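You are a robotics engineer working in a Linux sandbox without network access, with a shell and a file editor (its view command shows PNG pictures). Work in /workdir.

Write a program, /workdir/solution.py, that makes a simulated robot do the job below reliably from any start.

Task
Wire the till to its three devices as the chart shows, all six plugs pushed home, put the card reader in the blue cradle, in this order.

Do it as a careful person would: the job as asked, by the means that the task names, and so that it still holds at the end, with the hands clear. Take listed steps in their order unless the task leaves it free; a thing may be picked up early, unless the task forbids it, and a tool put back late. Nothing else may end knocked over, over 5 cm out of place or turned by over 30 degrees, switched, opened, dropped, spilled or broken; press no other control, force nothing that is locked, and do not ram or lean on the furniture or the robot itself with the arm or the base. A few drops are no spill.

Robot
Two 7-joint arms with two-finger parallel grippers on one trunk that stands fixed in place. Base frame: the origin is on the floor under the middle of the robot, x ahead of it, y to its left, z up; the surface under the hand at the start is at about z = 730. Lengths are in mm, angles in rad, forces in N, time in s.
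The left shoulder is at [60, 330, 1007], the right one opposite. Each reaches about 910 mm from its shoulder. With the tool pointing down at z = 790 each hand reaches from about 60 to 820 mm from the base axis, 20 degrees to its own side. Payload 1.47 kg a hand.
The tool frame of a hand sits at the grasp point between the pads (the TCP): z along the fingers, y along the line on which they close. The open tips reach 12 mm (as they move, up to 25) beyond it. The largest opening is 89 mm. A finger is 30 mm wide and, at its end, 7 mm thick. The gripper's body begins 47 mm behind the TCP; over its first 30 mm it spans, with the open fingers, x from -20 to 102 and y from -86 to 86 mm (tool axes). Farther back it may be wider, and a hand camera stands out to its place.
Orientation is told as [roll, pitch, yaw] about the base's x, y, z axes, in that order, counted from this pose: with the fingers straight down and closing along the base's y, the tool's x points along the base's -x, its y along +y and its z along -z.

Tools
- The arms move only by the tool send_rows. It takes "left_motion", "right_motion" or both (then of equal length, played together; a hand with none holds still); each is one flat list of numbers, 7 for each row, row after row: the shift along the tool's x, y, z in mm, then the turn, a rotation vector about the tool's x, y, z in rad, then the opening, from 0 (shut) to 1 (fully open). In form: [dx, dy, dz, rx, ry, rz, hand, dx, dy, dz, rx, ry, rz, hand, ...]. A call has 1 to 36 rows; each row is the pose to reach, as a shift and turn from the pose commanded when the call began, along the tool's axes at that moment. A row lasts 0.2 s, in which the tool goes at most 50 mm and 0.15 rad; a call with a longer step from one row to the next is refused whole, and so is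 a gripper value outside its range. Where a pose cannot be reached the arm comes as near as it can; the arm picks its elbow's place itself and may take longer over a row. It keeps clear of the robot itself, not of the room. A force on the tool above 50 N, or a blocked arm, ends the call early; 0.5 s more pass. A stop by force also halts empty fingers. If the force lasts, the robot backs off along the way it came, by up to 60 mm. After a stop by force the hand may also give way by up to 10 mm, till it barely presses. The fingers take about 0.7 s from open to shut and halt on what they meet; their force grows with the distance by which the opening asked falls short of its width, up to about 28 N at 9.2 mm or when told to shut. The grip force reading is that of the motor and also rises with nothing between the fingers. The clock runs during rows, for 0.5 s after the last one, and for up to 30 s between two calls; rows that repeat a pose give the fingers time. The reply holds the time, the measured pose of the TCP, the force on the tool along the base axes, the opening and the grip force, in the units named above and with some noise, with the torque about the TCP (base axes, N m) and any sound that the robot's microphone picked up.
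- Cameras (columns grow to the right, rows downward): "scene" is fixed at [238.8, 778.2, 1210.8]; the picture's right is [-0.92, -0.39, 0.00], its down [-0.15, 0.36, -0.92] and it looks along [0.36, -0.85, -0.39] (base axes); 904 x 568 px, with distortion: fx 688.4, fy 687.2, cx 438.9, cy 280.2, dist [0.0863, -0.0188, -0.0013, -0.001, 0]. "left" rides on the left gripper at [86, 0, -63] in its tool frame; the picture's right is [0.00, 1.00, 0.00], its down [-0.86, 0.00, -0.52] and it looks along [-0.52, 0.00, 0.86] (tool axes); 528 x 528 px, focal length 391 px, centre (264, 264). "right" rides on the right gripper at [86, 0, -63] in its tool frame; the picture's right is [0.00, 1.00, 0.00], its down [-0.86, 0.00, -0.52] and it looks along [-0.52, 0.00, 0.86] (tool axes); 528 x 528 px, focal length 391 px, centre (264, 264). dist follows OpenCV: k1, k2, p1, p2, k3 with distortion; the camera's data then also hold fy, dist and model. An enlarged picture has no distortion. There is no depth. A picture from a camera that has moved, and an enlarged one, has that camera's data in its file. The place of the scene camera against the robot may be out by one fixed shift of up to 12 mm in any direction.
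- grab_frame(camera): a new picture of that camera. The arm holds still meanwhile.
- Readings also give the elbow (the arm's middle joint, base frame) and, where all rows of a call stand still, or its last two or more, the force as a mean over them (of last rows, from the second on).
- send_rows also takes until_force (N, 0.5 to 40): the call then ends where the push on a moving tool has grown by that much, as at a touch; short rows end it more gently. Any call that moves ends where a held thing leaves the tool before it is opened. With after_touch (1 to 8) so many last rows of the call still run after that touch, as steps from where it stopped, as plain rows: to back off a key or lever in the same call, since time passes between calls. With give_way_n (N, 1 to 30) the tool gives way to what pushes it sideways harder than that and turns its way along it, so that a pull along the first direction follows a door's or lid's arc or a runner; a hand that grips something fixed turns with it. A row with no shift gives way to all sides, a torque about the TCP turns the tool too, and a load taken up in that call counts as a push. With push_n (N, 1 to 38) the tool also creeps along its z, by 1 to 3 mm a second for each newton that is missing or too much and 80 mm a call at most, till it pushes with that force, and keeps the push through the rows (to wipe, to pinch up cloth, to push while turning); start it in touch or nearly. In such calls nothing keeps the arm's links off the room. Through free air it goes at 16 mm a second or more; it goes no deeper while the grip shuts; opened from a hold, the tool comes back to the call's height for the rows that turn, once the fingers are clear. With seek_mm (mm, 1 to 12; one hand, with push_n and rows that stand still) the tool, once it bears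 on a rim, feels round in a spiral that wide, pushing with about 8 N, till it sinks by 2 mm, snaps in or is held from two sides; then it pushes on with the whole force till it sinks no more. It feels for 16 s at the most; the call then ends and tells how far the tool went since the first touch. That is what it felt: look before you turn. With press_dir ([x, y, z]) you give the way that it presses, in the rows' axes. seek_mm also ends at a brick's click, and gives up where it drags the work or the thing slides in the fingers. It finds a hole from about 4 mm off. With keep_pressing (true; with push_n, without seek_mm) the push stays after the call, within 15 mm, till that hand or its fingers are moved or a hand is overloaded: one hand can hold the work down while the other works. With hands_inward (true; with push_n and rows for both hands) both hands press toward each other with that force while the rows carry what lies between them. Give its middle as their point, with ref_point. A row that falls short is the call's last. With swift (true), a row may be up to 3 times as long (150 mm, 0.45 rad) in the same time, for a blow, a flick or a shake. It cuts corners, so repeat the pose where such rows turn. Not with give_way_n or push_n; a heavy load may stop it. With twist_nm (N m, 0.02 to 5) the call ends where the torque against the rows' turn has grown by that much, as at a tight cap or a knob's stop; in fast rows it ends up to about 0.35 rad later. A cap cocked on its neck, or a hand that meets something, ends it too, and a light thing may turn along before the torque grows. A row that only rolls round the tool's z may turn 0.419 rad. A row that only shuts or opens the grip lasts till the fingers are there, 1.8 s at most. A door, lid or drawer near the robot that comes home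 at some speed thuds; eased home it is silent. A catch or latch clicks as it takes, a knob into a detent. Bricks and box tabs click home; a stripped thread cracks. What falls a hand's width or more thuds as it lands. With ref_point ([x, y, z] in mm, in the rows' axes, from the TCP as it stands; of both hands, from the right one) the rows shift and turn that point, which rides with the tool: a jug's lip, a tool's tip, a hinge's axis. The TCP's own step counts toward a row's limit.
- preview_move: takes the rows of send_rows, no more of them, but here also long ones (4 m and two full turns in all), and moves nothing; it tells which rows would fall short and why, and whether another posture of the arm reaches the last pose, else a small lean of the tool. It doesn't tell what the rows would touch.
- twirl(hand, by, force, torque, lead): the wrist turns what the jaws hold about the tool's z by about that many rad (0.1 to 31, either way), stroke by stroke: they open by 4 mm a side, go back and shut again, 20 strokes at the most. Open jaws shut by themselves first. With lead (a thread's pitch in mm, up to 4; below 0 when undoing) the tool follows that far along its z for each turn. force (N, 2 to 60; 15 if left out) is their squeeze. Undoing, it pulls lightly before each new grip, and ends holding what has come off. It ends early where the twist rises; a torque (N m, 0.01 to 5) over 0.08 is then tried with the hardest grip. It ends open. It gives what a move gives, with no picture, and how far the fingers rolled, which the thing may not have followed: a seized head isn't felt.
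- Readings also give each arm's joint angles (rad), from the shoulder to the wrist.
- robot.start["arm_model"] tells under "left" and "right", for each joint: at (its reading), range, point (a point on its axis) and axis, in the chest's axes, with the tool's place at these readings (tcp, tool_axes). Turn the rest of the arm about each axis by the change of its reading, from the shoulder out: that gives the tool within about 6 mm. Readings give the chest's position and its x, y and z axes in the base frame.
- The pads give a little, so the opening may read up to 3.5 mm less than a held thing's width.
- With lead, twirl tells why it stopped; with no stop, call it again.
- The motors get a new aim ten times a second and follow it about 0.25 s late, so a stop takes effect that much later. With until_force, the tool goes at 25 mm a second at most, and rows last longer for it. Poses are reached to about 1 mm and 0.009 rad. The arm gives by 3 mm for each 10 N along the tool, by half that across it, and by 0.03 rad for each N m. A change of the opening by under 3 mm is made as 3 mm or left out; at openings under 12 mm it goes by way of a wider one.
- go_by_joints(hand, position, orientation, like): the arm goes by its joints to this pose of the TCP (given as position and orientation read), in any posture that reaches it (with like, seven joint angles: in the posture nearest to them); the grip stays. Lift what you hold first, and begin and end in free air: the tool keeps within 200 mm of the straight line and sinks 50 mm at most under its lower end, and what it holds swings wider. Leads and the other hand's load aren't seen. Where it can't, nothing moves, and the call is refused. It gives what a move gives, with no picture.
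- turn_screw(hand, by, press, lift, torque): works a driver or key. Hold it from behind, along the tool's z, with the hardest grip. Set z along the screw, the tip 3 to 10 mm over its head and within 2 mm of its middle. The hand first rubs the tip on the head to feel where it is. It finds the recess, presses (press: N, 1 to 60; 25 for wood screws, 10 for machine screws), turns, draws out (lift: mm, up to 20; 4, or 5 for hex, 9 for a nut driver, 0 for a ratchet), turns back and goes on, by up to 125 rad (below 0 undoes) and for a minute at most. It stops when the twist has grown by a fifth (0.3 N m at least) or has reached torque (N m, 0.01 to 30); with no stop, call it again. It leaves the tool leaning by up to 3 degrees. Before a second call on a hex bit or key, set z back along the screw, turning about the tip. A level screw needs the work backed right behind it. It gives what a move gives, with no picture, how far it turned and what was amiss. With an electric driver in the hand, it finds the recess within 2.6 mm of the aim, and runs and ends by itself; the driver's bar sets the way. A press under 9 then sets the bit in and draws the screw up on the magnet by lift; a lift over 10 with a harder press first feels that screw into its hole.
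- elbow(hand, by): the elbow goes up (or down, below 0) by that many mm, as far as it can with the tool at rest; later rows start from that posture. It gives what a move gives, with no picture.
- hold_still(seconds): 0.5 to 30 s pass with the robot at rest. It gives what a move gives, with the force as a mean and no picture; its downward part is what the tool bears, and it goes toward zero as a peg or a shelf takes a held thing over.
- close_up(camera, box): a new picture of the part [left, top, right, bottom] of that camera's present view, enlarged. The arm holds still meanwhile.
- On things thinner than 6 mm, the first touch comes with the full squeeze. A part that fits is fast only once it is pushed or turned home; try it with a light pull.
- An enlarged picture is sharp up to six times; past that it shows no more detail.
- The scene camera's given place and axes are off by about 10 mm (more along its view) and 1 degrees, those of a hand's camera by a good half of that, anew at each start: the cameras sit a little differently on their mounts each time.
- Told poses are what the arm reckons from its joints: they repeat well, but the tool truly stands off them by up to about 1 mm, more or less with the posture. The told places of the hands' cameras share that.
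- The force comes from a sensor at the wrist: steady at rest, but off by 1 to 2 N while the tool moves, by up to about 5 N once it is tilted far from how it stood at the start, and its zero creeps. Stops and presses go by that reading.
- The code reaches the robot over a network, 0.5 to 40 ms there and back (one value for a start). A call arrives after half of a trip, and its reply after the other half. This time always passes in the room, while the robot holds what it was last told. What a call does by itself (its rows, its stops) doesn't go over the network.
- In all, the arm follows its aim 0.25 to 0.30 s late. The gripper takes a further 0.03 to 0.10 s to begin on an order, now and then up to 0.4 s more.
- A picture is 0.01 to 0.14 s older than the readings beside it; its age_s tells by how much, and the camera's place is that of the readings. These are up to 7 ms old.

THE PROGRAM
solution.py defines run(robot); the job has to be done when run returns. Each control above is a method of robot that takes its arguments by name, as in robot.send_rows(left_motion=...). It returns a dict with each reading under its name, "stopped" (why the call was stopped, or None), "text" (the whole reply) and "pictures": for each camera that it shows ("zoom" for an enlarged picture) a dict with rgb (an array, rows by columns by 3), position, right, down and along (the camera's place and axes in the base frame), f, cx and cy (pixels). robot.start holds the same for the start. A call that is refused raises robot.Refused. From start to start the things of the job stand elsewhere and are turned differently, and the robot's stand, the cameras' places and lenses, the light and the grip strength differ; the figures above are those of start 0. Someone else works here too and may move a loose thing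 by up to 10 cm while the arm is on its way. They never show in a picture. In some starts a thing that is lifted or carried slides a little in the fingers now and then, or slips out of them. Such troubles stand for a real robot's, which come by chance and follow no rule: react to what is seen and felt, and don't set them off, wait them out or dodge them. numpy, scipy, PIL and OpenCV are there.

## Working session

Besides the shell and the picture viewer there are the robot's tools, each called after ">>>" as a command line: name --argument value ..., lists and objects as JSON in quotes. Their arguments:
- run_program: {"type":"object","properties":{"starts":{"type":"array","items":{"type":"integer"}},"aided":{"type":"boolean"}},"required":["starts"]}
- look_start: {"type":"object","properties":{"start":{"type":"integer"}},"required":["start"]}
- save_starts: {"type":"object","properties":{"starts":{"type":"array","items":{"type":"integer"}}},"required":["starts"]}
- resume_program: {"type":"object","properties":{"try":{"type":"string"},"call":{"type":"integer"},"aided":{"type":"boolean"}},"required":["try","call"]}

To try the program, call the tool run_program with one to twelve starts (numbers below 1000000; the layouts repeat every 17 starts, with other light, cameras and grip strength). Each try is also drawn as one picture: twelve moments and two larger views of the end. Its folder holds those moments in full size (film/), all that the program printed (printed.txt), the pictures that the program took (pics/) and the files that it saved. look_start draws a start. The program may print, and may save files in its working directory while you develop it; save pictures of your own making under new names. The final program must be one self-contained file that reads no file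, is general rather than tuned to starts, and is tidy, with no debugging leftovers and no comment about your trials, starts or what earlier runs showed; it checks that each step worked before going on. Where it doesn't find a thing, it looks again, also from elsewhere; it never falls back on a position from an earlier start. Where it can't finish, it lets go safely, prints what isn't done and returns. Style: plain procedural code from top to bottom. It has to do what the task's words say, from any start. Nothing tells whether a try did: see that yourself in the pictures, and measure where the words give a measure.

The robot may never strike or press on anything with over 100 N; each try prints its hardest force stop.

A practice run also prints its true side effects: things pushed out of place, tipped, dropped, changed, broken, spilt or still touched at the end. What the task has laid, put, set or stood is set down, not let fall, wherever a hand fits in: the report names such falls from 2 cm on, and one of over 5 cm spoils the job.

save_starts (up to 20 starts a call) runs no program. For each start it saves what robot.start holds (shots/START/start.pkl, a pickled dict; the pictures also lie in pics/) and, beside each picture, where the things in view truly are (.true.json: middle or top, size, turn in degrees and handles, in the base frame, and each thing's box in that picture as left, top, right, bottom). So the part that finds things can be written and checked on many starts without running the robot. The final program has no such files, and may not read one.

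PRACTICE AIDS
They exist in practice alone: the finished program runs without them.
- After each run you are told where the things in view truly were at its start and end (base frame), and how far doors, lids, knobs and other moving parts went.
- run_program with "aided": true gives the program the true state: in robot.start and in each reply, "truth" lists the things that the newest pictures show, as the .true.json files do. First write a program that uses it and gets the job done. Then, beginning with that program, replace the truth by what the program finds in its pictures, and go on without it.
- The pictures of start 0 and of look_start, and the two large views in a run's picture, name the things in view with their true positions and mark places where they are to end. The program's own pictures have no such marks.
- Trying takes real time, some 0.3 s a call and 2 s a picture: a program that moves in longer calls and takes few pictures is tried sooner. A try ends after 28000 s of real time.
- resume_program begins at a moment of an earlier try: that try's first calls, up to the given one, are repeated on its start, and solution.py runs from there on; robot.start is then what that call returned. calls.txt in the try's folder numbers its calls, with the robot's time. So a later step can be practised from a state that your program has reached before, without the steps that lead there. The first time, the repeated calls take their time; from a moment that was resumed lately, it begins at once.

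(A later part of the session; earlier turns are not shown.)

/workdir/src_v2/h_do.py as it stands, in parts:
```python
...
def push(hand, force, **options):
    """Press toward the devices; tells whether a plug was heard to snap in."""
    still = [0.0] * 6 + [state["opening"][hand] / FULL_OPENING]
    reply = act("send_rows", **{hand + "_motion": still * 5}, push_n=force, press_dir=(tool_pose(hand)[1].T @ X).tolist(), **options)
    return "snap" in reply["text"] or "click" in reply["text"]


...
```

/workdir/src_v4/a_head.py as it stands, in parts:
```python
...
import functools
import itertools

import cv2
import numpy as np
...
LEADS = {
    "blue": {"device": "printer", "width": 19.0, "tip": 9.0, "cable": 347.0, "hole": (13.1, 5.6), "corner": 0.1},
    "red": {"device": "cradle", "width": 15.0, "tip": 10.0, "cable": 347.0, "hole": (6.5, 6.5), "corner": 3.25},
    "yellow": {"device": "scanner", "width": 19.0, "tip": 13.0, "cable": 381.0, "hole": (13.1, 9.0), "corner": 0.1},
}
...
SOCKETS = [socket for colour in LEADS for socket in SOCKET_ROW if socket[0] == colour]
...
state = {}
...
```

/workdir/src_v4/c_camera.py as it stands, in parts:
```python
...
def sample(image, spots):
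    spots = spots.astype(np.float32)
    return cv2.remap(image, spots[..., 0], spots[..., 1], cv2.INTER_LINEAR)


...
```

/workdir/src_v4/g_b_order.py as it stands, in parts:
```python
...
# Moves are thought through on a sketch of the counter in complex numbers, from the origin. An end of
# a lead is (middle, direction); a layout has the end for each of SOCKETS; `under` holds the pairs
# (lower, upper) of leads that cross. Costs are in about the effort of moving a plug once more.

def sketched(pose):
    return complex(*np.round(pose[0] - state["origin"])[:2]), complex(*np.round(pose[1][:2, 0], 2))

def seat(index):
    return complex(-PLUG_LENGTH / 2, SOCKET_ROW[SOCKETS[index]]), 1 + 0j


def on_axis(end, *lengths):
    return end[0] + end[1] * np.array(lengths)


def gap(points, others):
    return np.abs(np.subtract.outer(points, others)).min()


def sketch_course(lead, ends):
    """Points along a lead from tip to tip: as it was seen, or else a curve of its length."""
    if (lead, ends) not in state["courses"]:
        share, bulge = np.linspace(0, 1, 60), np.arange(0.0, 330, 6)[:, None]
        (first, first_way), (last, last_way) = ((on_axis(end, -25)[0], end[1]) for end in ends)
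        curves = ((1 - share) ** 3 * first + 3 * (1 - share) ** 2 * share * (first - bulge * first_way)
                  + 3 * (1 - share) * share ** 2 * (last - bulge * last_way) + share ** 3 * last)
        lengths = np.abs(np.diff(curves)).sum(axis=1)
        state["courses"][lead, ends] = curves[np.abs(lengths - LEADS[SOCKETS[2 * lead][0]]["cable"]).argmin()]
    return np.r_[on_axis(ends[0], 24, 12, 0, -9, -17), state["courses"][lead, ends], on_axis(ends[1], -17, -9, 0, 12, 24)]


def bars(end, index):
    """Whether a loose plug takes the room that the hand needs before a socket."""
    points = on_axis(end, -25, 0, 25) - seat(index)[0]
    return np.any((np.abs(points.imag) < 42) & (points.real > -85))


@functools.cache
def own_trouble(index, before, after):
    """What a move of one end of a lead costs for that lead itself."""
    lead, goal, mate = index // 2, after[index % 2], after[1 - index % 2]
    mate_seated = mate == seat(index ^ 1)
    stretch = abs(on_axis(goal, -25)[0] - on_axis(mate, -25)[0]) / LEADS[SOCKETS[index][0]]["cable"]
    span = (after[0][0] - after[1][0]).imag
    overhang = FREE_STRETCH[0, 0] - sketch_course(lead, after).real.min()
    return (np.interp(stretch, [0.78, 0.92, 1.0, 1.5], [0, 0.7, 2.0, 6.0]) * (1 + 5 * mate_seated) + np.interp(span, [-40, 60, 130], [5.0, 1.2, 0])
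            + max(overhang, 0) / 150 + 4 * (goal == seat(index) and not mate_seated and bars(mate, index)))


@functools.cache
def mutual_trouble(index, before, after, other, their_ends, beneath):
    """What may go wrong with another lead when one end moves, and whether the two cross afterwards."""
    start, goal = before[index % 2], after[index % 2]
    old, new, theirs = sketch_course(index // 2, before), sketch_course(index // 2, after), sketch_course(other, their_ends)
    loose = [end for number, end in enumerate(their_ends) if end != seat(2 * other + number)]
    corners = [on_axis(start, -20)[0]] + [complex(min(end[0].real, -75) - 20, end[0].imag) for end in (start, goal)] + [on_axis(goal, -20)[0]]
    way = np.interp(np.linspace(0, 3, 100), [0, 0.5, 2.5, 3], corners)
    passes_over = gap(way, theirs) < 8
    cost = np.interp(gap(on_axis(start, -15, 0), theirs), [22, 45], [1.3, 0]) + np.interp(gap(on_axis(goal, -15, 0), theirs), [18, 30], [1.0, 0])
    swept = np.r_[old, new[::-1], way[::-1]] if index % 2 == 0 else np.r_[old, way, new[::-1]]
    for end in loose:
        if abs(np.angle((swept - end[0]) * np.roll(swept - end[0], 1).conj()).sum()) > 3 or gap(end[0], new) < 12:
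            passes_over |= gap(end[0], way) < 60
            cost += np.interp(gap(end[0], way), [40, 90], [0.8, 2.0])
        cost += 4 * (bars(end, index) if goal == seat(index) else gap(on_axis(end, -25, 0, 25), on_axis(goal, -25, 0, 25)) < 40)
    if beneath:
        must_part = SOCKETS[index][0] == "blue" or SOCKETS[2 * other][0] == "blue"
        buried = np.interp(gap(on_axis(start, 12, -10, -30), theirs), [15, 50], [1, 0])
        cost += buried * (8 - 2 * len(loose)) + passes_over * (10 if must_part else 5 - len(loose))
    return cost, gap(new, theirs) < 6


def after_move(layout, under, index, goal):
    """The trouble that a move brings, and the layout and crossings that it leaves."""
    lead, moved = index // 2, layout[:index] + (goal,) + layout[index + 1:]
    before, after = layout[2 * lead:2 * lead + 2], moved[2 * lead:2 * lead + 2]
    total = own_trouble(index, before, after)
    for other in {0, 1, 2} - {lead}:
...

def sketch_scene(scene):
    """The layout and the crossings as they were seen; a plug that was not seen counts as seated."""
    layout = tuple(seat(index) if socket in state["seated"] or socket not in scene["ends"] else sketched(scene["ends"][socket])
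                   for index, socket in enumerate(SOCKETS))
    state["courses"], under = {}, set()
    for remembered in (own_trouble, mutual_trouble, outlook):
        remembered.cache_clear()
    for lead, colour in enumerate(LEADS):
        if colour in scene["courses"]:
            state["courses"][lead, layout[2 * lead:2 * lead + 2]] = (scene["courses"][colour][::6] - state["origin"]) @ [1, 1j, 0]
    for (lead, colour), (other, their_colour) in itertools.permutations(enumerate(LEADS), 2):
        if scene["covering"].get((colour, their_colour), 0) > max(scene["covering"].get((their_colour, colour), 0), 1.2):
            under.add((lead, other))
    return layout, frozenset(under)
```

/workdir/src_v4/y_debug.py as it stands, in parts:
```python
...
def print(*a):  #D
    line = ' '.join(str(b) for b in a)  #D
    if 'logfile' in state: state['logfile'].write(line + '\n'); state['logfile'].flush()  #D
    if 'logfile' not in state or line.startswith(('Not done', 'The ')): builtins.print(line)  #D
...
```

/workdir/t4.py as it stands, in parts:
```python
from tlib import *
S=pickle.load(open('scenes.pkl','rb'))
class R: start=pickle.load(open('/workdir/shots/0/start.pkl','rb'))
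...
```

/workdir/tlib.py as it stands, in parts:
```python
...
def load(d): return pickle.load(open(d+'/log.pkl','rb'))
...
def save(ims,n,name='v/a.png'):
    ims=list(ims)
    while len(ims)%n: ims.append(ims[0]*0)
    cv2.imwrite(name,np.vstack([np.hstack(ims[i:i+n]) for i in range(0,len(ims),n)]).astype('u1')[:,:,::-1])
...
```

View /workdir/m.jpg

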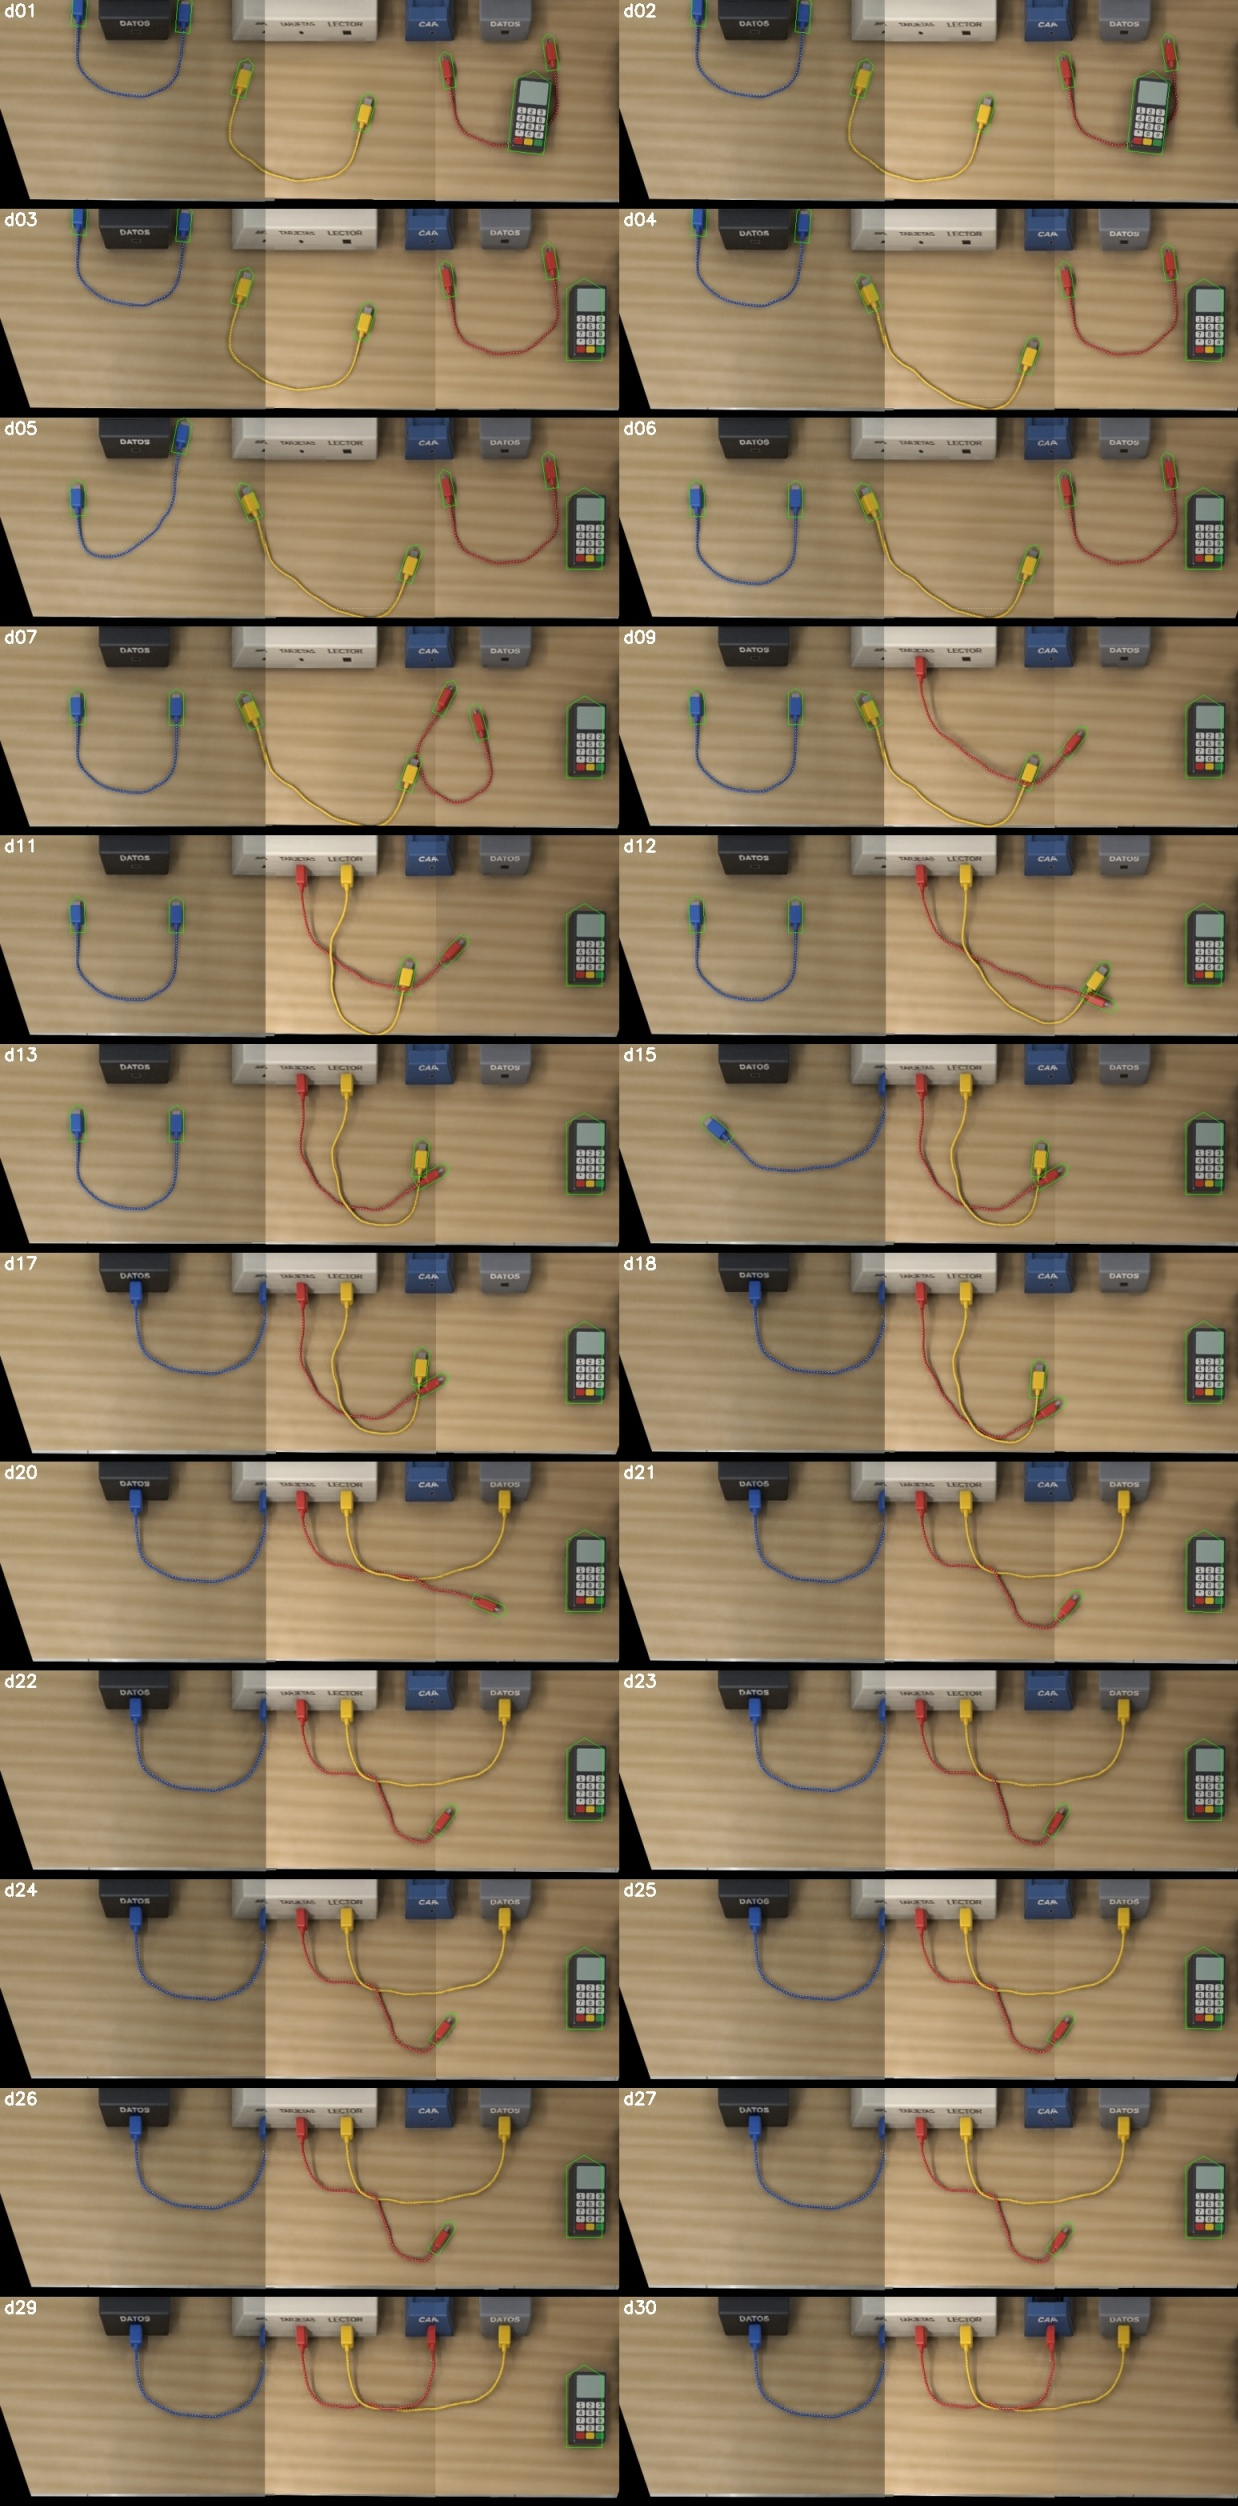

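```bash
cd /workdir; python - <<'E'
p='src/g_b_order.py'; s=open(p).read()
s=s.replace('''# a lead is (middle, direction); a layout has the end for each of SOCKETS; `under` holds the pairs
# (lower, upper) of leads that cross. Costs are in about the effort of moving a plug once more.
''','''# a lead is (middle, direction); a layout has the end for each of SOCKETS; `under` holds the pairs
# (lower, upper) of leads that cross; a step is (which end, where to, whether it is lifted). Costs are
# in about the effort of moving a plug once more.
''')
old=s[s.index('@functools.cache\ndef mutual_trouble'):s.index('def sketch_scene')]
new='''@functools.cache
def mutual_trouble(index, before, after, lifted, other, their_ends, beneath):
    """What may go wrong with another lead when one end moves, and whether the two cross afterwards."""
    start, goal = before[index % 2], after[index % 2]
    old, new, theirs = sketch_course(index // 2, before), sketch_course(index // 2, after), sketch_course(other, their_ends)
    loose = [end for number, end in enumerate(their_ends) if end != seat(2 * other + number)]
    corners = [on_axis(start, -20)[0]] + [complex(min(end[0].real, -75) - 20, end[0].imag) for end in (start, goal)] + [on_axis(goal, -20)[0]]
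    way = np.interp(np.linspace(0, 3, 50), [0, 0.5, 2.5, 3], corners)
    passes_over = gap(way, theirs) < 8
    cost = np.interp(gap(on_axis(start, -15, 0), theirs), [22, 45], [1.0 * lifted, 0])
    cost += np.interp(gap(on_axis(goal, -15, 0), theirs), [18, 30], [1.0, 0])
    swept = np.r_[old, new[::-1], way[::-1]] if index % 2 == 0 else np.r_[old, way, new[::-1]]
    for end in loose:
        if abs(np.angle((swept - end[0]) * np.roll(swept - end[0], 1).conj()).sum()) > 3:
            passes_over |= gap(end[0], way) < 60
            cost += np.interp(gap(end[0], way), [20, 45], [2.0, 3.0])
        else:
            nearness = [np.interp(gap(on_axis(end, -15, 0, 20), course), [5, 35], [2.5, 0]) for course in (np.r_[new, way], old)]
            cost += max(nearness[0] - 0.7 * nearness[1], 0)
        cost += 4 * (bars(end, index) if goal == seat(index) else gap(on_axis(end, -25, 0, 25), on_axis(goal, -25, 0, 25)) < 40)
    if beneath and lifted:
        must_part = SOCKETS[index][0] == "blue" or SOCKETS[2 * other][0] == "blue"
        buried = np.interp(gap(on_axis(start, 12, -10, -30), theirs), [15, 50], [1, 0])
        cost += buried * (8 - 2 * len(loose)) + passes_over * (10 if must_part else 2 + 1.5 * len(loose))
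    return cost, gap(new, theirs) < 6


def after_step(layout, under, step):
    """The trouble that a step brings, and the layout and crossings that it leaves."""
    index, goal, lifted = step
    lead, moved = index // 2, layout[:index] + (goal,) + layout[index + 1:]
    before, after = layout[2 * lead:2 * lead + 2], moved[2 * lead:2 * lead + 2]
    total = own_trouble(index, before, after)
    for other in {0, 1, 2} - {lead}:
        cost, crossing = mutual_trouble(index, before, after, lifted, other, layout[2 * other:2 * other + 2], (lead, other) in under)
        total += cost
        if not crossing:
            under = under - {(lead, other), (other, lead)}
        elif (lead, other) not in under:
            under = under | {(other, lead)}
    return total, moved, under


def series_cost(sketch, steps, limit=np.inf):
    """What a series of steps costs; the sum is given up once it passes `limit`."""
    layout, under = sketch["layout"], sketch["under"]
    total = 0.0 if steps[0] in sketch["ready"] else 20.0
    for step in steps:
        index = step[0]
        total += sketch["efforts"][step] if step[1] != seat(index) else 20 * (layout[index] in sketch["awkward"])
        trouble, layout, under = after_step(layout, under, step)
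        total += trouble
        if total > limit:
            return np.inf
    return total


def needful(steps):
    """The series without the steps of a plug that come after its push into the socket."""
    return [step for number, step in enumerate(steps) if (step[0], seat(step[0]), True) not in steps[:number]]


def varied(steps, shifts, dice):
    """The series with a step put elsewhere, dropped or aimed elsewhere, or with one more."""
    steps, place, kind = list(steps), dice.randrange(len(steps)), dice.random()
    index, goal, _ = steps[place]
    if kind < 0.25 and shifts[index]:
        steps.insert(dice.randint(0, place), dice.choice(shifts[index]))
    elif kind < 0.5 or goal == seat(index):
        steps.insert(dice.randrange(len(steps)), steps.pop(place))
    elif kind < 0.65:
        del steps[place]
    else:
        steps[place] = min(dice.choices(shifts[index], k=dice.choice((1, 6))), key=lambda step: abs(step[1][0] - goal[0]))
    return varied(needful(steps), shifts, dice) if dice.random() < 0.3 else needful(steps)


def rate_first_steps(sketch):
    """For each step that can be made now, the cost of the best series found that begins with it."""
    dice, rated, best = random.Random(0), {}, None
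    pushes = [(index, seat(index), True) for index, end in enumerate(sketch["layout"]) if end != seat(index)]
    shifts = {push[0]: [step for step in sketch["efforts"] if step[0] == push[0] and step != push] for push in pushes}
    for _ in range(ROUNDS):
        steps = dice.sample(pushes, len(pushes))
        cost = series_cost(sketch, steps)
        for heat in np.geomspace(HEAT, 0.05, LENGTH * len(pushes)):
            trial = varied(steps, shifts, dice)
            trial_cost = series_cost(sketch, trial, cost + heat * dice.expovariate(1.0))
            if trial_cost < np.inf:
                steps, cost = trial, trial_cost
                rated[steps[0]] = min(cost, rated.get(steps[0], np.inf))
                best = (cost, steps) if best is None or cost < best[0] else best
        if best[0] < 0.1:
            break
    state['series'] = best  #D
    for first in sketch["ready"]:
        rests = [best[1]] + [best[1][:number] + best[1][number + 1:] for number, step in enumerate(best[1]) if step in shifts[first[0]]]
        rated[first] = min([series_cost(sketch, needful([first] + rest)) for rest in rests] + [rated.get(first, np.inf)])
    return sorted(((rated[first], first) for first in sketch["ready"]), key=lambda pair: pair[0])


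ROUNDS, HEAT, LENGTH = 5, 1.5, 200  #D
'''
s=s.replace(old,new)
s=s.replace('''    for remembered in (own_trouble, mutual_trouble, outlook):
        remembered.cache_clear()
''','''    own_trouble.cache_clear()
    mutual_trouble.cache_clear()
''')
s=s.replace('    return layout, frozenset(under)','    return {"layout": layout, "under": frozenset(under), "efforts": {}, "ready": {}, "awkward": set()}')
s=s.replace('def seat(index):','@functools.cache\ndef seat(index):')
open(p,'w').write(s)
p='src/a_head.py'; s=open(p).read(); s=s.replace('import itertools\n','import itertools\nimport random\n'); open(p,'w').write(s)
E
cat > t3.py <<'E'
from tlib import *
S=pickle.load(open('scenes.pkl','rb'))
col=[(60,90,255),(230,40,40),(240,210,40)]
def draw(layout,txt):
    im=np.full((125,290,3),110,'u1'); f=lambda z:np.c_[(440-np.atleast_1d(z).imag)/3,(70-np.atleast_1d(z).real)/3].round().astype('i4')
    cv2.polylines(im,[f(np.array([-500j,500j]))],0,(0,0,0)); cv2.polylines(im,[f(np.array([-265-500j,-265+500j]))],0,(0,0,0))
    for i in range(6): cv2.circle(im,tuple(f(seat(i)[0]+25)[0].tolist()),2,col[i//2],-1)
    for l in range(3):
        cv2.polylines(im,[f(sketch_course(l,layout[2*l:2*l+2]))],0,col[l],1)
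        for e in layout[2*l:2*l+2]: cv2.polylines(im,[f(on_axis(e,-15,15))],0,col[l],5)
    cv2.putText(im,txt,(3,12),0,.42,(255,255,255)); im[:,0]=0; return im
rows=[]
if len(sys.argv)>2: ROUNDS,HEAT,LENGTH=eval(sys.argv[2])
for s in map(int,sys.argv[1].split(',')):
    sc,st=S[s]; state.clear(); state.update(st); sk=sketch_scene(sc); t=time.time(); layout,under=sk['layout'],sk['under']; ims=[draw(layout,f'{s}')]
    for i in range(6):
        stuck=layout[i][0].real>25 and layout[i][0].imag<260
        if stuck: sk['awkward'].add(layout[i])
        else: sk['ready'][i,seat(i),True]=1
        for x in (-100,-145,-190):
            for y in np.arange(-450,500,30):
                d=abs(complex(x,y)-layout[i][0])
                if 35<d<330: step=(i,(complex(x,y),1+0j),True); sk['efforts'][step]=1+d/1000; sk['ready'][step]=1
    r=rate_first_steps(sk); line=f"{s}: {state['series'][0]:.2f} {r[0][0]:.2f}|"
    for step in state['series'][1]:
        i=step[0]; c,layout,under=after_step(layout,under,step); name='BBRRYY'[i]+'12'[i%2]; k='' if step[1]==seat(i) else f'({step[1][0].real:.0f},{step[1][0].imag:.0f})'
        line+=f' {name}{k}'+(f'[{c:.1f}]' if c>.05 else '')
        if k or i>1: ims.append(draw(layout,f'{name} {k} {c:.1f}'))
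    print(line, '  t',round(time.time()-t,1)); rows.append((ims+[ims[0]*0]*9)[:7])
save([i for r in rows for i in r],7,'m.jpg')
E
A=0,1,2,3,4,5,6,7,8,9,10,11,12,13,14,15,16; (python t3.py $A 5,1.5,200 > o1.txt &  python t3.py $A 12,2,600 > o2.txt; wait); cat o1.txt; echo; cat o2.txt
```

```text
0: 6.03 5.52| Y2(-190,-90)[0.5] R1[2.3] Y2(-190,-210)[0.5] Y1[0.5] B2 R2 B1 Y2   t 2.6
1: 6.95 6.44| Y2(-145,30) R1[0.4] R2 Y2(-190,-150)[2.4] Y1[1.3] Y2[0.1] B2[0.6] B1   t 2.7
2: 3.60 3.60| R1 R2(-190,-90)[0.9] B2[0.4] Y2(-145,-240) R2 Y1 B1 Y2   t 1.7
3: 5.21 5.21| Y1(-100,30)[0.1] B2[0.4] Y2(-145,-270)[1.2] Y1 R1(-100,-30) R2 B1 R1 Y2   t 2.9
4: 9.21 9.15| B1 B2(-190,180)[0.5] Y2(-100,-180)[0.9] Y1[0.4] R1(-190,-270) Y2 B2 R1[3.9] R2   t 3.5
5: 3.48 3.48| Y1 Y2(-190,-300)[0.3] R1[0.6] B2[1.4] R2 Y2 B1   t 1.5
6: 3.58 3.58| R1[1.7] B2[0.2] Y2(-190,-270)[0.4] R2 B1 Y1[0.1] Y2   t 1.2
7: 5.94 5.94| B1[1.7] Y2(-190,-180)[1.7] R1[0.7] Y1[0.7] R2 Y2 B2   t 1.7
8: 7.94 7.94| R2(-190,-330)[0.2] B1[1.0] Y2[5.6] R2 Y1 R1 B2   t 1.5
9: 4.65 4.46| Y1(-190,-60)[0.5] R2(-100,-390)[0.2] Y2[0.5] R2[0.5] B2 R1[0.8] Y1 B1   t 1.3
10: 4.57 4.57| Y2(-190,-240)[0.8] Y1[0.2] R1[0.5] R2(-100,-210) R2 B1[0.8] Y2 B2   t 2.0
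11: 6.99 6.99| Y2(-190,-210)[0.7] Y1[0.2] B2(-100,150)[0.2] R2(-100,-330)[0.8] B1 B2 R1[1.7] R2 Y2   t 2.3
12: 4.16 4.16| B2[0.5] R2[1.5] B1 Y2(-145,-240)[1.1] Y1 R1 Y2   t 1.3
13: 8.66 6.80| R1[5.4] R2 Y2(-145,-240)[2.0] Y1 B2 Y2 B1   t 1.4
14: 5.34 5.21| R1(-145,30)[1.4] R2[0.6] Y2(-145,-240)[0.1] B1[1.1] Y1 Y2 B2 R1   t 2.2
15: 7.69 7.51| Y1(-100,90)[2.0] B2(-100,180) R1[1.8] Y2(-190,-210)[0.2] R2 Y1[0.2] B2 B1 Y2   t 3.6
16: 5.54 5.27| R2(-100,-270)[0.1] Y1(-145,30)[0.1] Y2(-190,-300)[0.5] B1[1.4] R1[0.2] R2 Y1 B2 Y2   t 2.3

0: 6.03 5.52| Y2(-190,-90)[0.5] R1[2.3] Y2(-190,-210)[0.5] Y1[0.5] B2 R2 B1 Y2   t 3.4
1: 6.95 6.44| Y2(-145,30) R1[0.4] R2 Y2(-190,-150)[2.4] Y1[1.3] Y2[0.1] B2[0.6] B1   t 3.3
2: 3.60 3.60| R1 R2(-190,-90)[0.9] B2[0.4] Y2(-145,-240) R2 Y1 B1 Y2   t 3.0
3: 5.21 5.21| Y1(-100,30)[0.1] B2[0.4] Y2(-145,-270)[1.2] Y1 R1(-100,-30) R2 B1 R1 Y2   t 2.7
4: 9.21 9.15| B1 B2(-190,180)[0.5] Y2(-100,-180)[0.9] Y1[0.4] R1(-190,-270) Y2 B2 R1[3.9] R2   t 3.1
5: 3.48 3.48| Y1 Y2(-190,-300)[0.3] R1[0.6] B2[1.4] R2 Y2 B1   t 1.5
6: 3.58 3.58| R1[1.7] B2[0.2] Y2(-190,-270)[0.4] R2 B1 Y1[0.1] Y2   t 1.2
7: 5.94 5.94| B1[1.7] Y2(-190,-180)[1.7] R1[0.7] Y1[0.7] R2 Y2 B2   t 1.7
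8: 7.94 7.94| R2(-190,-330)[0.2] B1[1.0] Y2[5.6] R2 Y1 R1 B2   t 1.4
9: 4.65 4.46| Y1(-190,-60)[0.5] R2(-100,-390)[0.2] Y2[0.5] R2[0.5] B2 R1[0.8] Y1 B1   t 1.3
10: 4.57 4.57| Y2(-190,-240)[0.8] Y1[0.2] R1[0.5] R2(-100,-210) R2 B1[0.8] Y2 B2   t 2.1
11: 6.99 6.99| Y2(-190,-210)[0.7] Y1[0.2] B2(-100,150)[0.2] R2(-100,-330)[0.8] B1 B2 R1[1.7] R2 Y2   t 2.3
12: 4.16 4.16| B2[0.5] R2[1.5] B1 Y2(-145,-240)[1.1] Y1 R1 Y2   t 1.2
13: 8.66 6.80| R1[5.4] R2 Y2(-145,-240)[2.0] Y1 B2 Y2 B1   t 1.5
14: 5.34 5.21| R1(-145,30)[1.4] R2[0.6] Y2(-145,-240)[0.1] B1[1.1] Y1 Y2 B2 R1   t 3.0
15: 7.69 7.51| Y1(-100,90)[2.0] B2(-100,180) R1[1.8] Y2(-190,-210)[0.2] R2 Y1[0.2] B2 B1 Y2   t 2.0
16: 5.54 5.27| R2(-100,-270)[0.1] Y1(-145,30)[0.1] Y2(-190,-300)[0.5] B1[1.4] R1[0.2] R2 Y1 B2 Y2   t 1.9
```

```bash
cd /workdir; sed -i 's/^if len(sys.argv)>2: ROUNDS,HEAT,LENGTH=eval(sys.argv\[2\])/import tlib\nif len(sys.argv)>2: tlib.ROUNDS,tlib.HEAT,tlib.LENGTH=eval(sys.argv[2])/' t3.py
A=0,1,2,3,4,5,6,7,8,9,10,11,12,13,14,15,16; (python t3.py $A 10,2,200 > o1.txt &  python t3.py $A 10,2,900 > o2.txt; wait); cat o1.txt; echo; cat o2.txt
```

```text
0: 6.03 5.52| Y2(-190,-90)[0.5] R1[2.3] Y2(-190,-210)[0.5] Y1[0.5] B2 B1 R2 Y2   t 3.0
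1: 6.24 4.41| R2[0.6] Y2(-190,-210)[3.6] R1 Y1[0.2] Y2 B2[0.6] B1   t 3.8
2: 3.39 3.39| R1 R2(-145,-90)[0.7] Y2(-145,-240) R2 Y1 B2[0.4] Y2 B1   t 2.5
3: 4.75 4.75| Y2(-190,-210)[1.6] R1(-100,0)[0.2] R2 R1 Y1[0.2] Y2 B2[0.4] B1   t 3.6
4: 8.63 8.63| Y2(-100,-150)[0.4] B1 B2(-190,90) Y1[1.0] R1(-190,-270) Y2 R1[3.9] R2 B2   t 5.2
5: 3.21 3.18| B2(-145,150) Y1 Y2(-190,-300)[0.3] B1 R1[0.6] R2 B2 Y2   t 3.1
6: 3.58 3.58| R1[1.7] B2[0.2] Y2(-190,-270)[0.4] R2 Y1[0.1] B1 Y2   t 2.1
7: 5.47 5.35| R2[0.9] Y1(-100,60)[0.5] Y2(-145,-240)[0.1] B1[1.7] Y1 B2 R1 Y2   t 4.2
8: 5.89 5.89| Y2(-190,-180)[0.1] B1[1.0] R1[3.0] R2 Y1[0.7] Y2 B2   t 4.0
9: 3.72 3.72| B2 R1(-100,-120)[0.2] R2(-190,-270)[0.3] B1 Y1 R1[1.1] Y2 R2   t 3.1
10: 4.57 4.57| B1[0.8] Y2(-190,-240)[0.8] R1[0.5] R2(-100,-210) R2 Y1[0.2] Y2 B2   t 3.9
11: 6.99 6.99| Y2(-190,-210)[0.7] Y1[0.2] R2(-100,-330)[0.8] B2(-100,150)[0.2] R1[1.7] B1 B2 R2 Y2   t 7.2
12: 4.16 4.16| R2[1.5] B2[0.5] B1 Y2(-145,-240)[1.1] Y1 R1 Y2   t 3.3
13: 4.17 4.17| R1(-190,-60)[1.0] B1 R2[0.1] Y2(-100,-300)[0.8] Y1 R1 Y2 B2   t 6.5
14: 5.26 4.84| R1(-190,-30)[1.2] Y2(-145,-270)[0.7] B1[1.1] Y1 R1 R2 Y2 B2   t 3.6
15: 7.05 6.90| Y1(-145,90)[2.1] B2(-100,150) R2[0.9] Y2(-145,-240)[0.4] R1 B1 Y1 B2 Y2   t 3.9
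16: 4.62 4.61| Y1(-145,60) R2(-190,-270)[0.4] R1[0.8] B2(-100,150)[0.1] B1 Y1 Y2 B2 R2   t 3.3

0: 5.52 5.52| R2(-100,-300)[0.1] Y2(-190,-90)[0.5] R1[0.6] Y2(-190,-210)[0.5] Y1[0.5] B1 R2 B2 Y2   t 8.7
1: 4.28 4.28| R2[0.6] Y1(-100,90)[0.3] Y2(-145,-240)[0.5] R1 Y1 B2[0.6] B1 Y2   t 10.0
2: 3.39 3.39| B2[0.4] R1 R2(-145,-90)[0.7] Y2(-145,-240) R2 Y1 Y2 B1   t 10.3
3: 4.75 4.75| Y2(-190,-210)[1.6] R1(-100,0)[0.2] R2 R1 Y1[0.2] B2[0.4] Y2 B1   t 15.6
4: 8.66 8.66| Y2(-100,-150)[0.4] B1 B2(-190,120) Y1[1.0] R1(-190,-270) Y2 R1[3.9] B2 R2   t 13.7
5: 3.18 3.18| B2(-100,150) Y1 B1 Y2(-190,-300)[0.3] B2 R1[0.6] R2 Y2   t 8.6
6: 3.58 3.58| R1[1.7] Y2(-190,-270)[0.4] R2 B2[0.2] Y1[0.1] Y2 B1   t 5.0
7: 4.92 4.92| Y1(-100,90) R2[0.9] Y2(-145,-240)[0.5] B2(-100,150)[0.1] Y1 R1 Y2 B1 B2   t 9.4
8: 5.51 5.47| B1[1.0] R2(-190,-330)[0.2] Y2(-145,-240)[0.1] R2[2.0] R1 Y1 B2 Y2   t 7.4
9: 3.51 3.51| R1(-100,-150)[0.2] Y1 R1(-145,-30) R2(-190,-300)[0.1] B2 Y2 B1 R2 R1   t 6.1
10: 4.31 4.31| Y2(-190,-210)[0.5] Y1[0.2] R1[0.5] Y2 R2(-190,-180) B1[0.8] R2 B2   t 11.1
11: 6.99 6.99| Y2(-190,-210)[0.7] R2(-100,-330)[0.8] Y1[0.2] R1[1.7] R2 B2(-100,150)[0.2] B1 Y2 B2   t 11.8
12: 4.16 4.16| R2[1.5] Y2(-145,-240)[1.1] Y1 R1 Y2 B2[0.5] B1   t 4.4
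13: 4.17 4.17| R1(-190,-60)[1.0] R2[0.1] Y2(-100,-300)[0.8] Y1 B2 R1 B1 Y2   t 7.4
14: 5.46 5.45| Y1(-145,30) R1 B1[1.1] R2 Y2(-145,-270)[2.0] Y1 B2 Y2   t 6.3
15: 6.89 6.89| Y1(-100,90)[2.0] R2[0.9] B2(-100,210) Y2(-145,-240)[0.5] Y1 R1 B2 B1 Y2   t 9.2
16: 4.61 4.61| R2(-190,-270)[0.4] Y1(-100,60) B2(-100,150)[0.1] R1[0.8] Y1 B1 Y2 B2 R2   t 8.2
```

```bash
cd /workdir; python t3.py 0,1,3,4,6,8,11,12,13,14,15 10,2,900
```

```text
0: 5.52 5.52| R2(-100,-300)[0.1] Y2(-190,-90)[0.5] R1[0.6] Y2(-190,-210)[0.5] Y1[0.5] B1 R2 B2 Y2   t 7.5
1: 4.28 4.28| R2[0.6] Y1(-100,90)[0.3] Y2(-145,-240)[0.5] R1 Y1 B2[0.6] B1 Y2   t 8.2
3: 4.75 4.75| Y2(-190,-210)[1.6] R1(-100,0)[0.2] R2 R1 Y1[0.2] B2[0.4] Y2 B1   t 9.7
4: 8.66 8.66| Y2(-100,-150)[0.4] B1 B2(-190,120) Y1[1.0] R1(-190,-270) Y2 R1[3.9] B2 R2   t 13.0
6: 3.58 3.58| R1[1.7] Y2(-190,-270)[0.4] R2 B2[0.2] Y1[0.1] Y2 B1   t 4.8
8: 5.51 5.47| B1[1.0] R2(-190,-330)[0.2] Y2(-145,-240)[0.1] R2[2.0] R1 Y1 B2 Y2   t 7.1
11: 6.99 6.99| Y2(-190,-210)[0.7] R2(-100,-330)[0.8] Y1[0.2] R1[1.7] R2 B2(-100,150)[0.2] B1 Y2 B2   t 10.2
12: 4.16 4.16| R2[1.5] Y2(-145,-240)[1.1] Y1 R1 Y2 B2[0.5] B1   t 4.6
13: 4.17 4.17| R1(-190,-60)[1.0] R2[0.1] Y2(-100,-300)[0.8] Y1 B2 R1 B1 Y2   t 6.1
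14: 5.46 5.45| Y1(-145,30) R1 B1[1.1] R2 Y2(-145,-270)[2.0] Y1 B2 Y2   t 5.9
15: 6.89 6.89| Y1(-100,90)[2.0] R2[0.9] B2(-100,210) Y2(-145,-240)[0.5] Y1 R1 B2 B1 Y2   t 8.3
```

View /workdir/m.jpg

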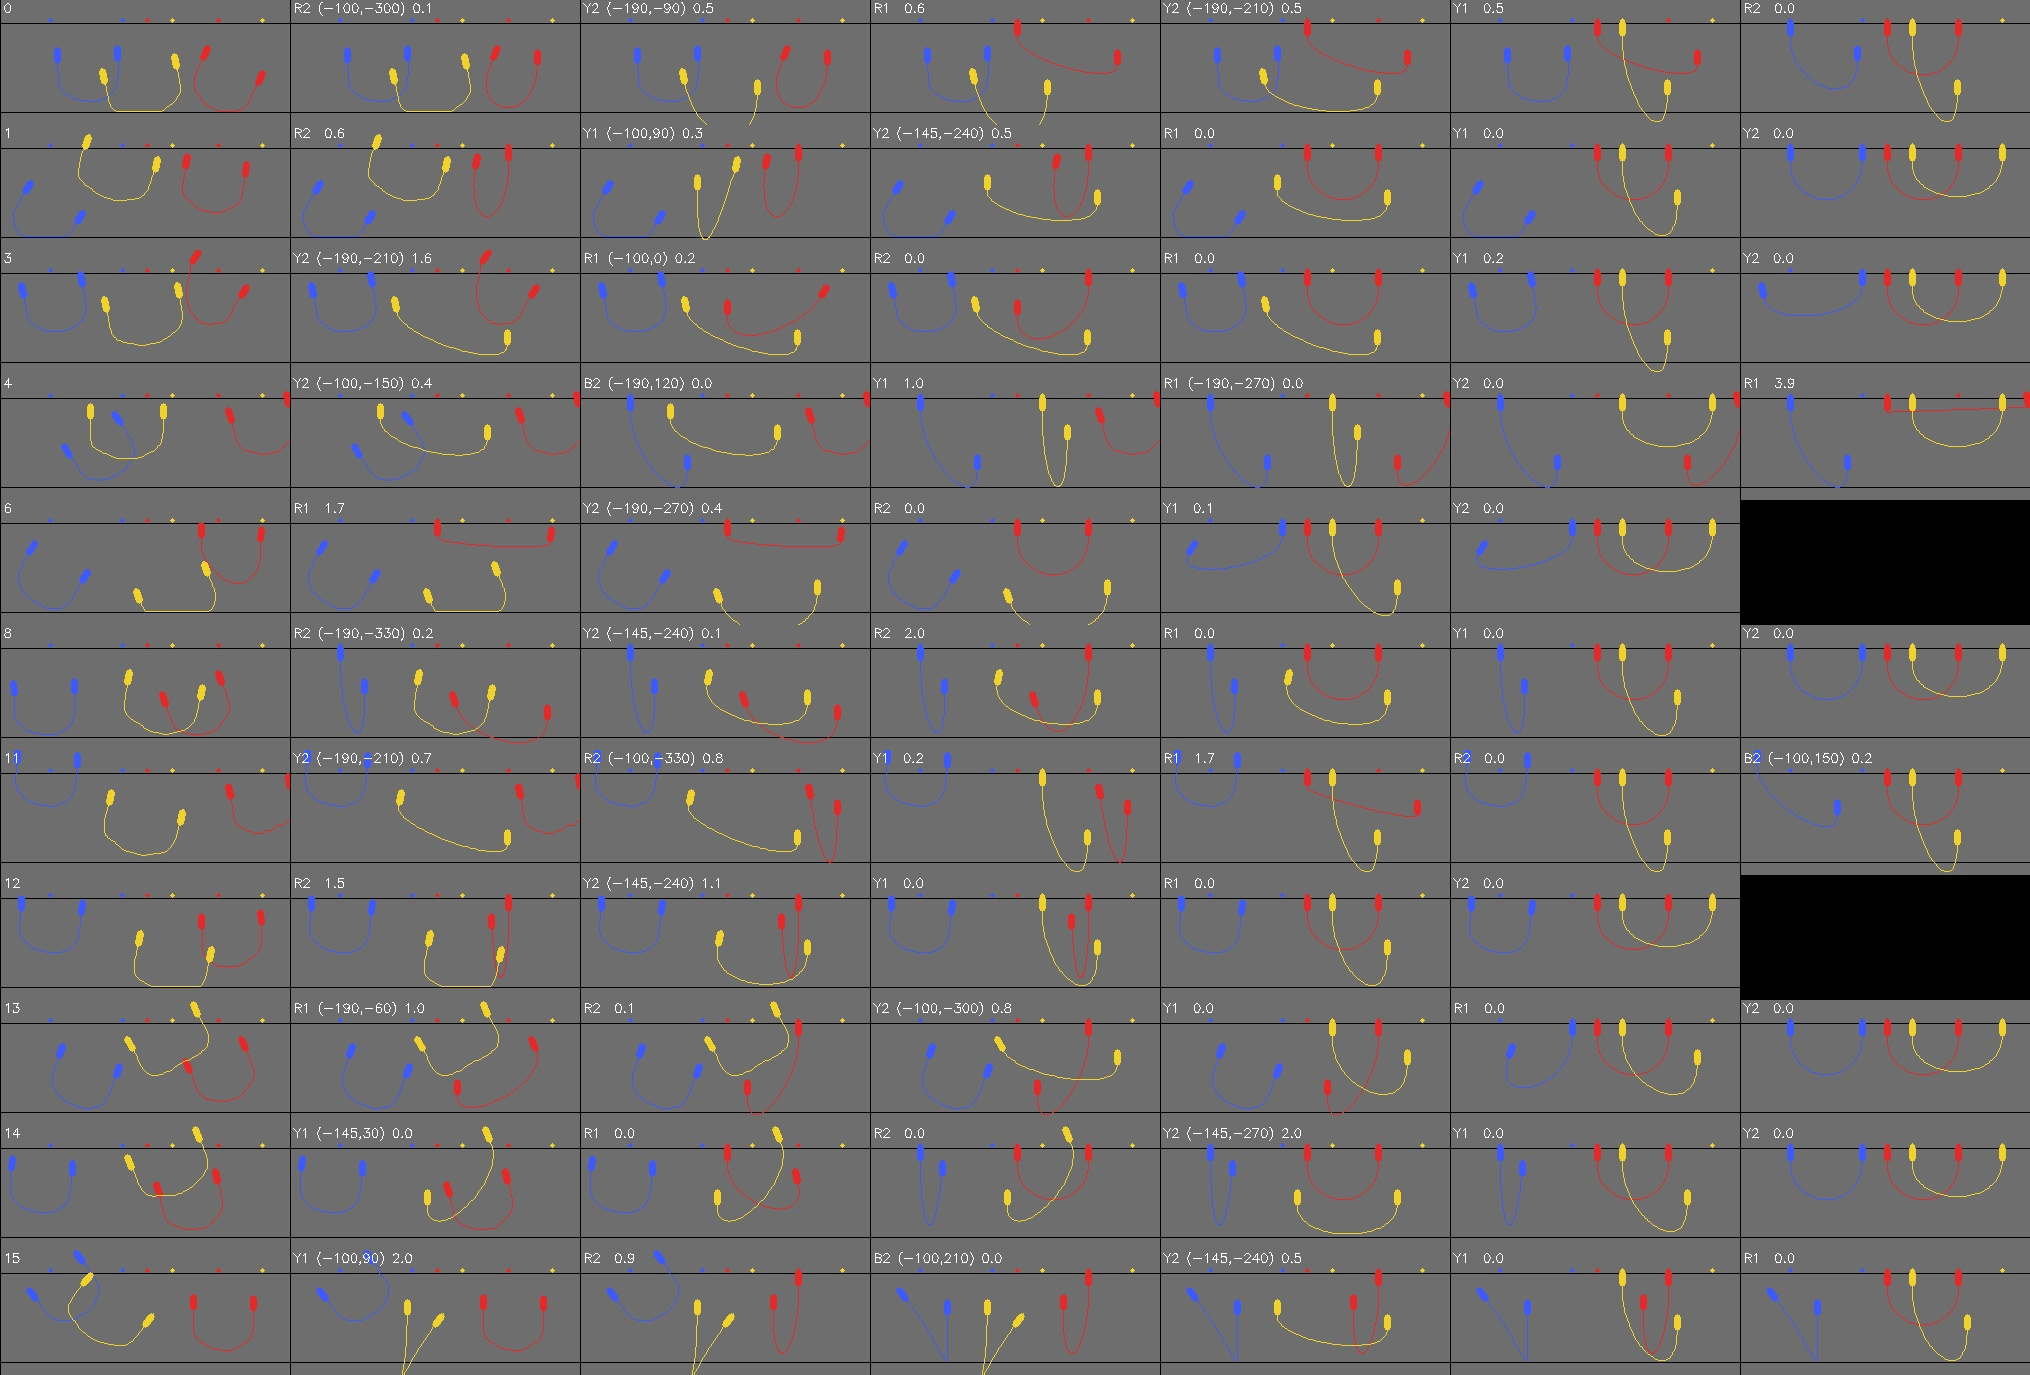

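```bash
cd /workdir; python - <<'E'
p='src/g_b_order.py'; s=open(p).read()
old=s[s.index('def sketch_course'):s.index('def bars')]
new='''def bent_cable(length, ends):
    """The curve that a springy cable takes between two plugs; it grows where it would not reach."""
    first, last = (on_axis(end, -25)[0] for end in ends)
    share = (np.arange(50) + 0.5) / 50
    headings = np.pi + np.angle(ends[0][1]) * (1 - share) + (np.pi + np.angle(ends[1][1])) * share
    waves = np.array([share * (1 - share), share * (1 - share) * (1 - 2 * share)])
    for _ in range(8):
        links = np.exp(1j * headings) * max(length, 1.15 * abs(last - first)) / len(share)
        miss, slopes = last - first - links.sum(), waves @ (1j * links)
        change = np.linalg.lstsq([slopes.real, slopes.imag], [miss.real, miss.imag], rcond=None)[0] @ waves
        headings += change / max(1.0, 2 * np.abs(change).max())
    return first + np.cumsum(links) + miss * share


def sketch_course(lead, ends):
    """Points along a lead from tip to tip: as it was seen, or else as it is likely to lie."""
    if (lead, ends) not in state["courses"]:
        state["courses"][lead, ends] = bent_cable(LEADS[SOCKETS[2 * lead][0]]["cable"], ends)
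    return np.r_[on_axis(ends[0], 24, 12, 0, -9, -17), state["courses"][lead, ends], on_axis(ends[1], -17, -9, 0, 12, 24)]


'''
s=s.replace(old,new)
s=s.replace('''        cost += buried * (8 - 2 * len(loose)) + passes_over * (10 if must_part else 2 + 1.5 * len(loose))
    return cost, gap(new, theirs) < 6''','''        cost += 0.7 + buried * (8 - 2 * len(loose)) + passes_over * (10 if must_part else 2 + 1.5 * len(loose))
    crossing = gap(new, theirs) < 12
    return cost + 0.2 * crossing * len(loose), crossing''')
open(p,'w').write(s)
E
A=0,1,3,4,6,8,11,12,13,14,15; (python t3.py 2,5,7,9,10,16 10,2,900 > o1.txt;  python t3.py 0,4,8,11,14 30,3,900 >> o1.txt ) &  python t3.py $A 10,2,900; cp m.jpg m1.jpg; wait; cat o1.txt; python t3.py $A 10,2,900 > /dev/null
```

```text
0: 6.92 6.92| Y2(-145,-210)[1.3] R1[4.0] Y1[0.5] B1 B2 Y2 R2   t 5.0
1: 4.41 4.41| Y1(-145,90)[0.3] R2[0.6] Y2(-190,-240)[0.5] R1 Y1[0.1] B2[0.6] Y2 B1   t 9.8
3: 4.63 4.63| Y2(-190,-210)[1.6] R1(-100,0)[0.2] R2 R1 Y1[0.1] Y2 B2[0.4] B1   t 12.4
4: 8.42 8.42| B1[0.4] R2(-100,-300)[1.5] B2(-190,180)[0.4] Y1(-145,120) Y2(-190,-180)[0.3] R1[0.7] R2 Y1[0.5] Y2 B2   t 11.5
6: 3.70 3.70| B2[0.2] R1[1.7] B1 Y2(-145,-270)[0.6] R2 Y1 Y2   t 4.0
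8: 7.23 7.23| Y2(-190,-180)[1.2] R1[3.4] R2 B1[1.0] Y1[0.5] Y2 B2   t 6.2
11: 6.85 6.85| R2(-100,-300)[1.5] B2(-100,180) Y2(-190,-180)[0.5] R1[0.6] R2 Y1[0.5] Y2 B1[0.3] B2   t 12.1
12: 6.87 6.87| Y2(-100,-120)[1.1] R2[1.5] Y2(-145,-300)[0.6] Y1 B2[0.5] B1 R1[0.2] Y2[0.7]   t 5.6
13: 5.44 5.44| R1(-190,-60)[1.0] R2 Y1[1.2] R1[0.9] B1 B2 Y2(-100,-270) Y2   t 7.0
14: 6.73 6.69| R1(-190,0)[1.1] R2[0.5] Y2(-145,-270)[0.6] Y1[0.2] B2(-100,150) R1[0.9] Y2 B1 B2   t 6.3
15: 7.36 7.26| Y1(-145,120)[1.5] R1[1.8] Y2(-190,-210)[0.5] B2(-100,180) R2 Y1[0.1] Y2 B2 B1   t 10.0
2: 5.34 5.34| B2[0.4] B1[0.1] R1[0.4] R2(-145,-90)[1.7] Y2(-190,-210)[0.3] R2 Y1[0.1] Y2   t 4.6
5: 6.26 6.26| B2(-100,150) Y2(-190,-270)[1.5] R2[1.6] Y1 R1[0.2] B1 B2 Y2[0.7]   t 8.1
7: 5.42 5.42| Y1(-100,60)[0.4] B2(-100,150)[0.1] R2[0.9] B1 Y2(-145,-270)[0.5] R1 Y1 Y2 B2   t 6.8
9: 3.66 3.66| Y1[1.1] R1(-145,-30)[0.3] R2(-190,-300)[0.1] B2 Y2 R2 B1 R1   t 5.3
10: 5.51 5.51| Y2(-190,-180)[0.3] Y1[0.5] B1[0.8] R1[0.7] Y2[0.9] R2(-190,-180) R2 B2   t 10.9
16: 5.83 5.83| B2(-100,150)[0.1] Y1(-190,-30)[0.8] Y2(-190,-360)[0.5] R1[0.7] R2 Y1[0.5] B1 B2 Y2   t 11.0
0: 6.33 6.33| R1(-190,-180)[0.5] Y2(-100,-150)[0.4] Y1[1.5] Y2[0.6] R1(-145,-60) B1 B2 R2 R1   t 14.4
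4: 8.31 8.31| B1[0.4] B2(-190,180)[0.4] R2(-100,-300)[1.5] Y1(-100,90) Y2(-190,-180)[0.2] R1[0.7] R2 Y1[0.5] B2 Y2   t 31.6
8: 7.23 7.23| Y2(-190,-180)[1.2] R1[3.4] R2 B1[1.0] Y1[0.5] B2 Y2   t 14.3
11: 6.85 6.85| R2(-100,-300)[1.5] B2(-100,180) Y2(-190,-180)[0.5] R1[0.6] R2 Y1[0.5] B1[0.3] B2 Y2   t 28.9
14: 6.51 6.50| B1[1.1] R1(-190,-30)[1.1] R2[0.5] Y2(-100,-270)[0.5] Y1[0.2] Y2[0.2] R1[0.7] B2   t 16.8
```

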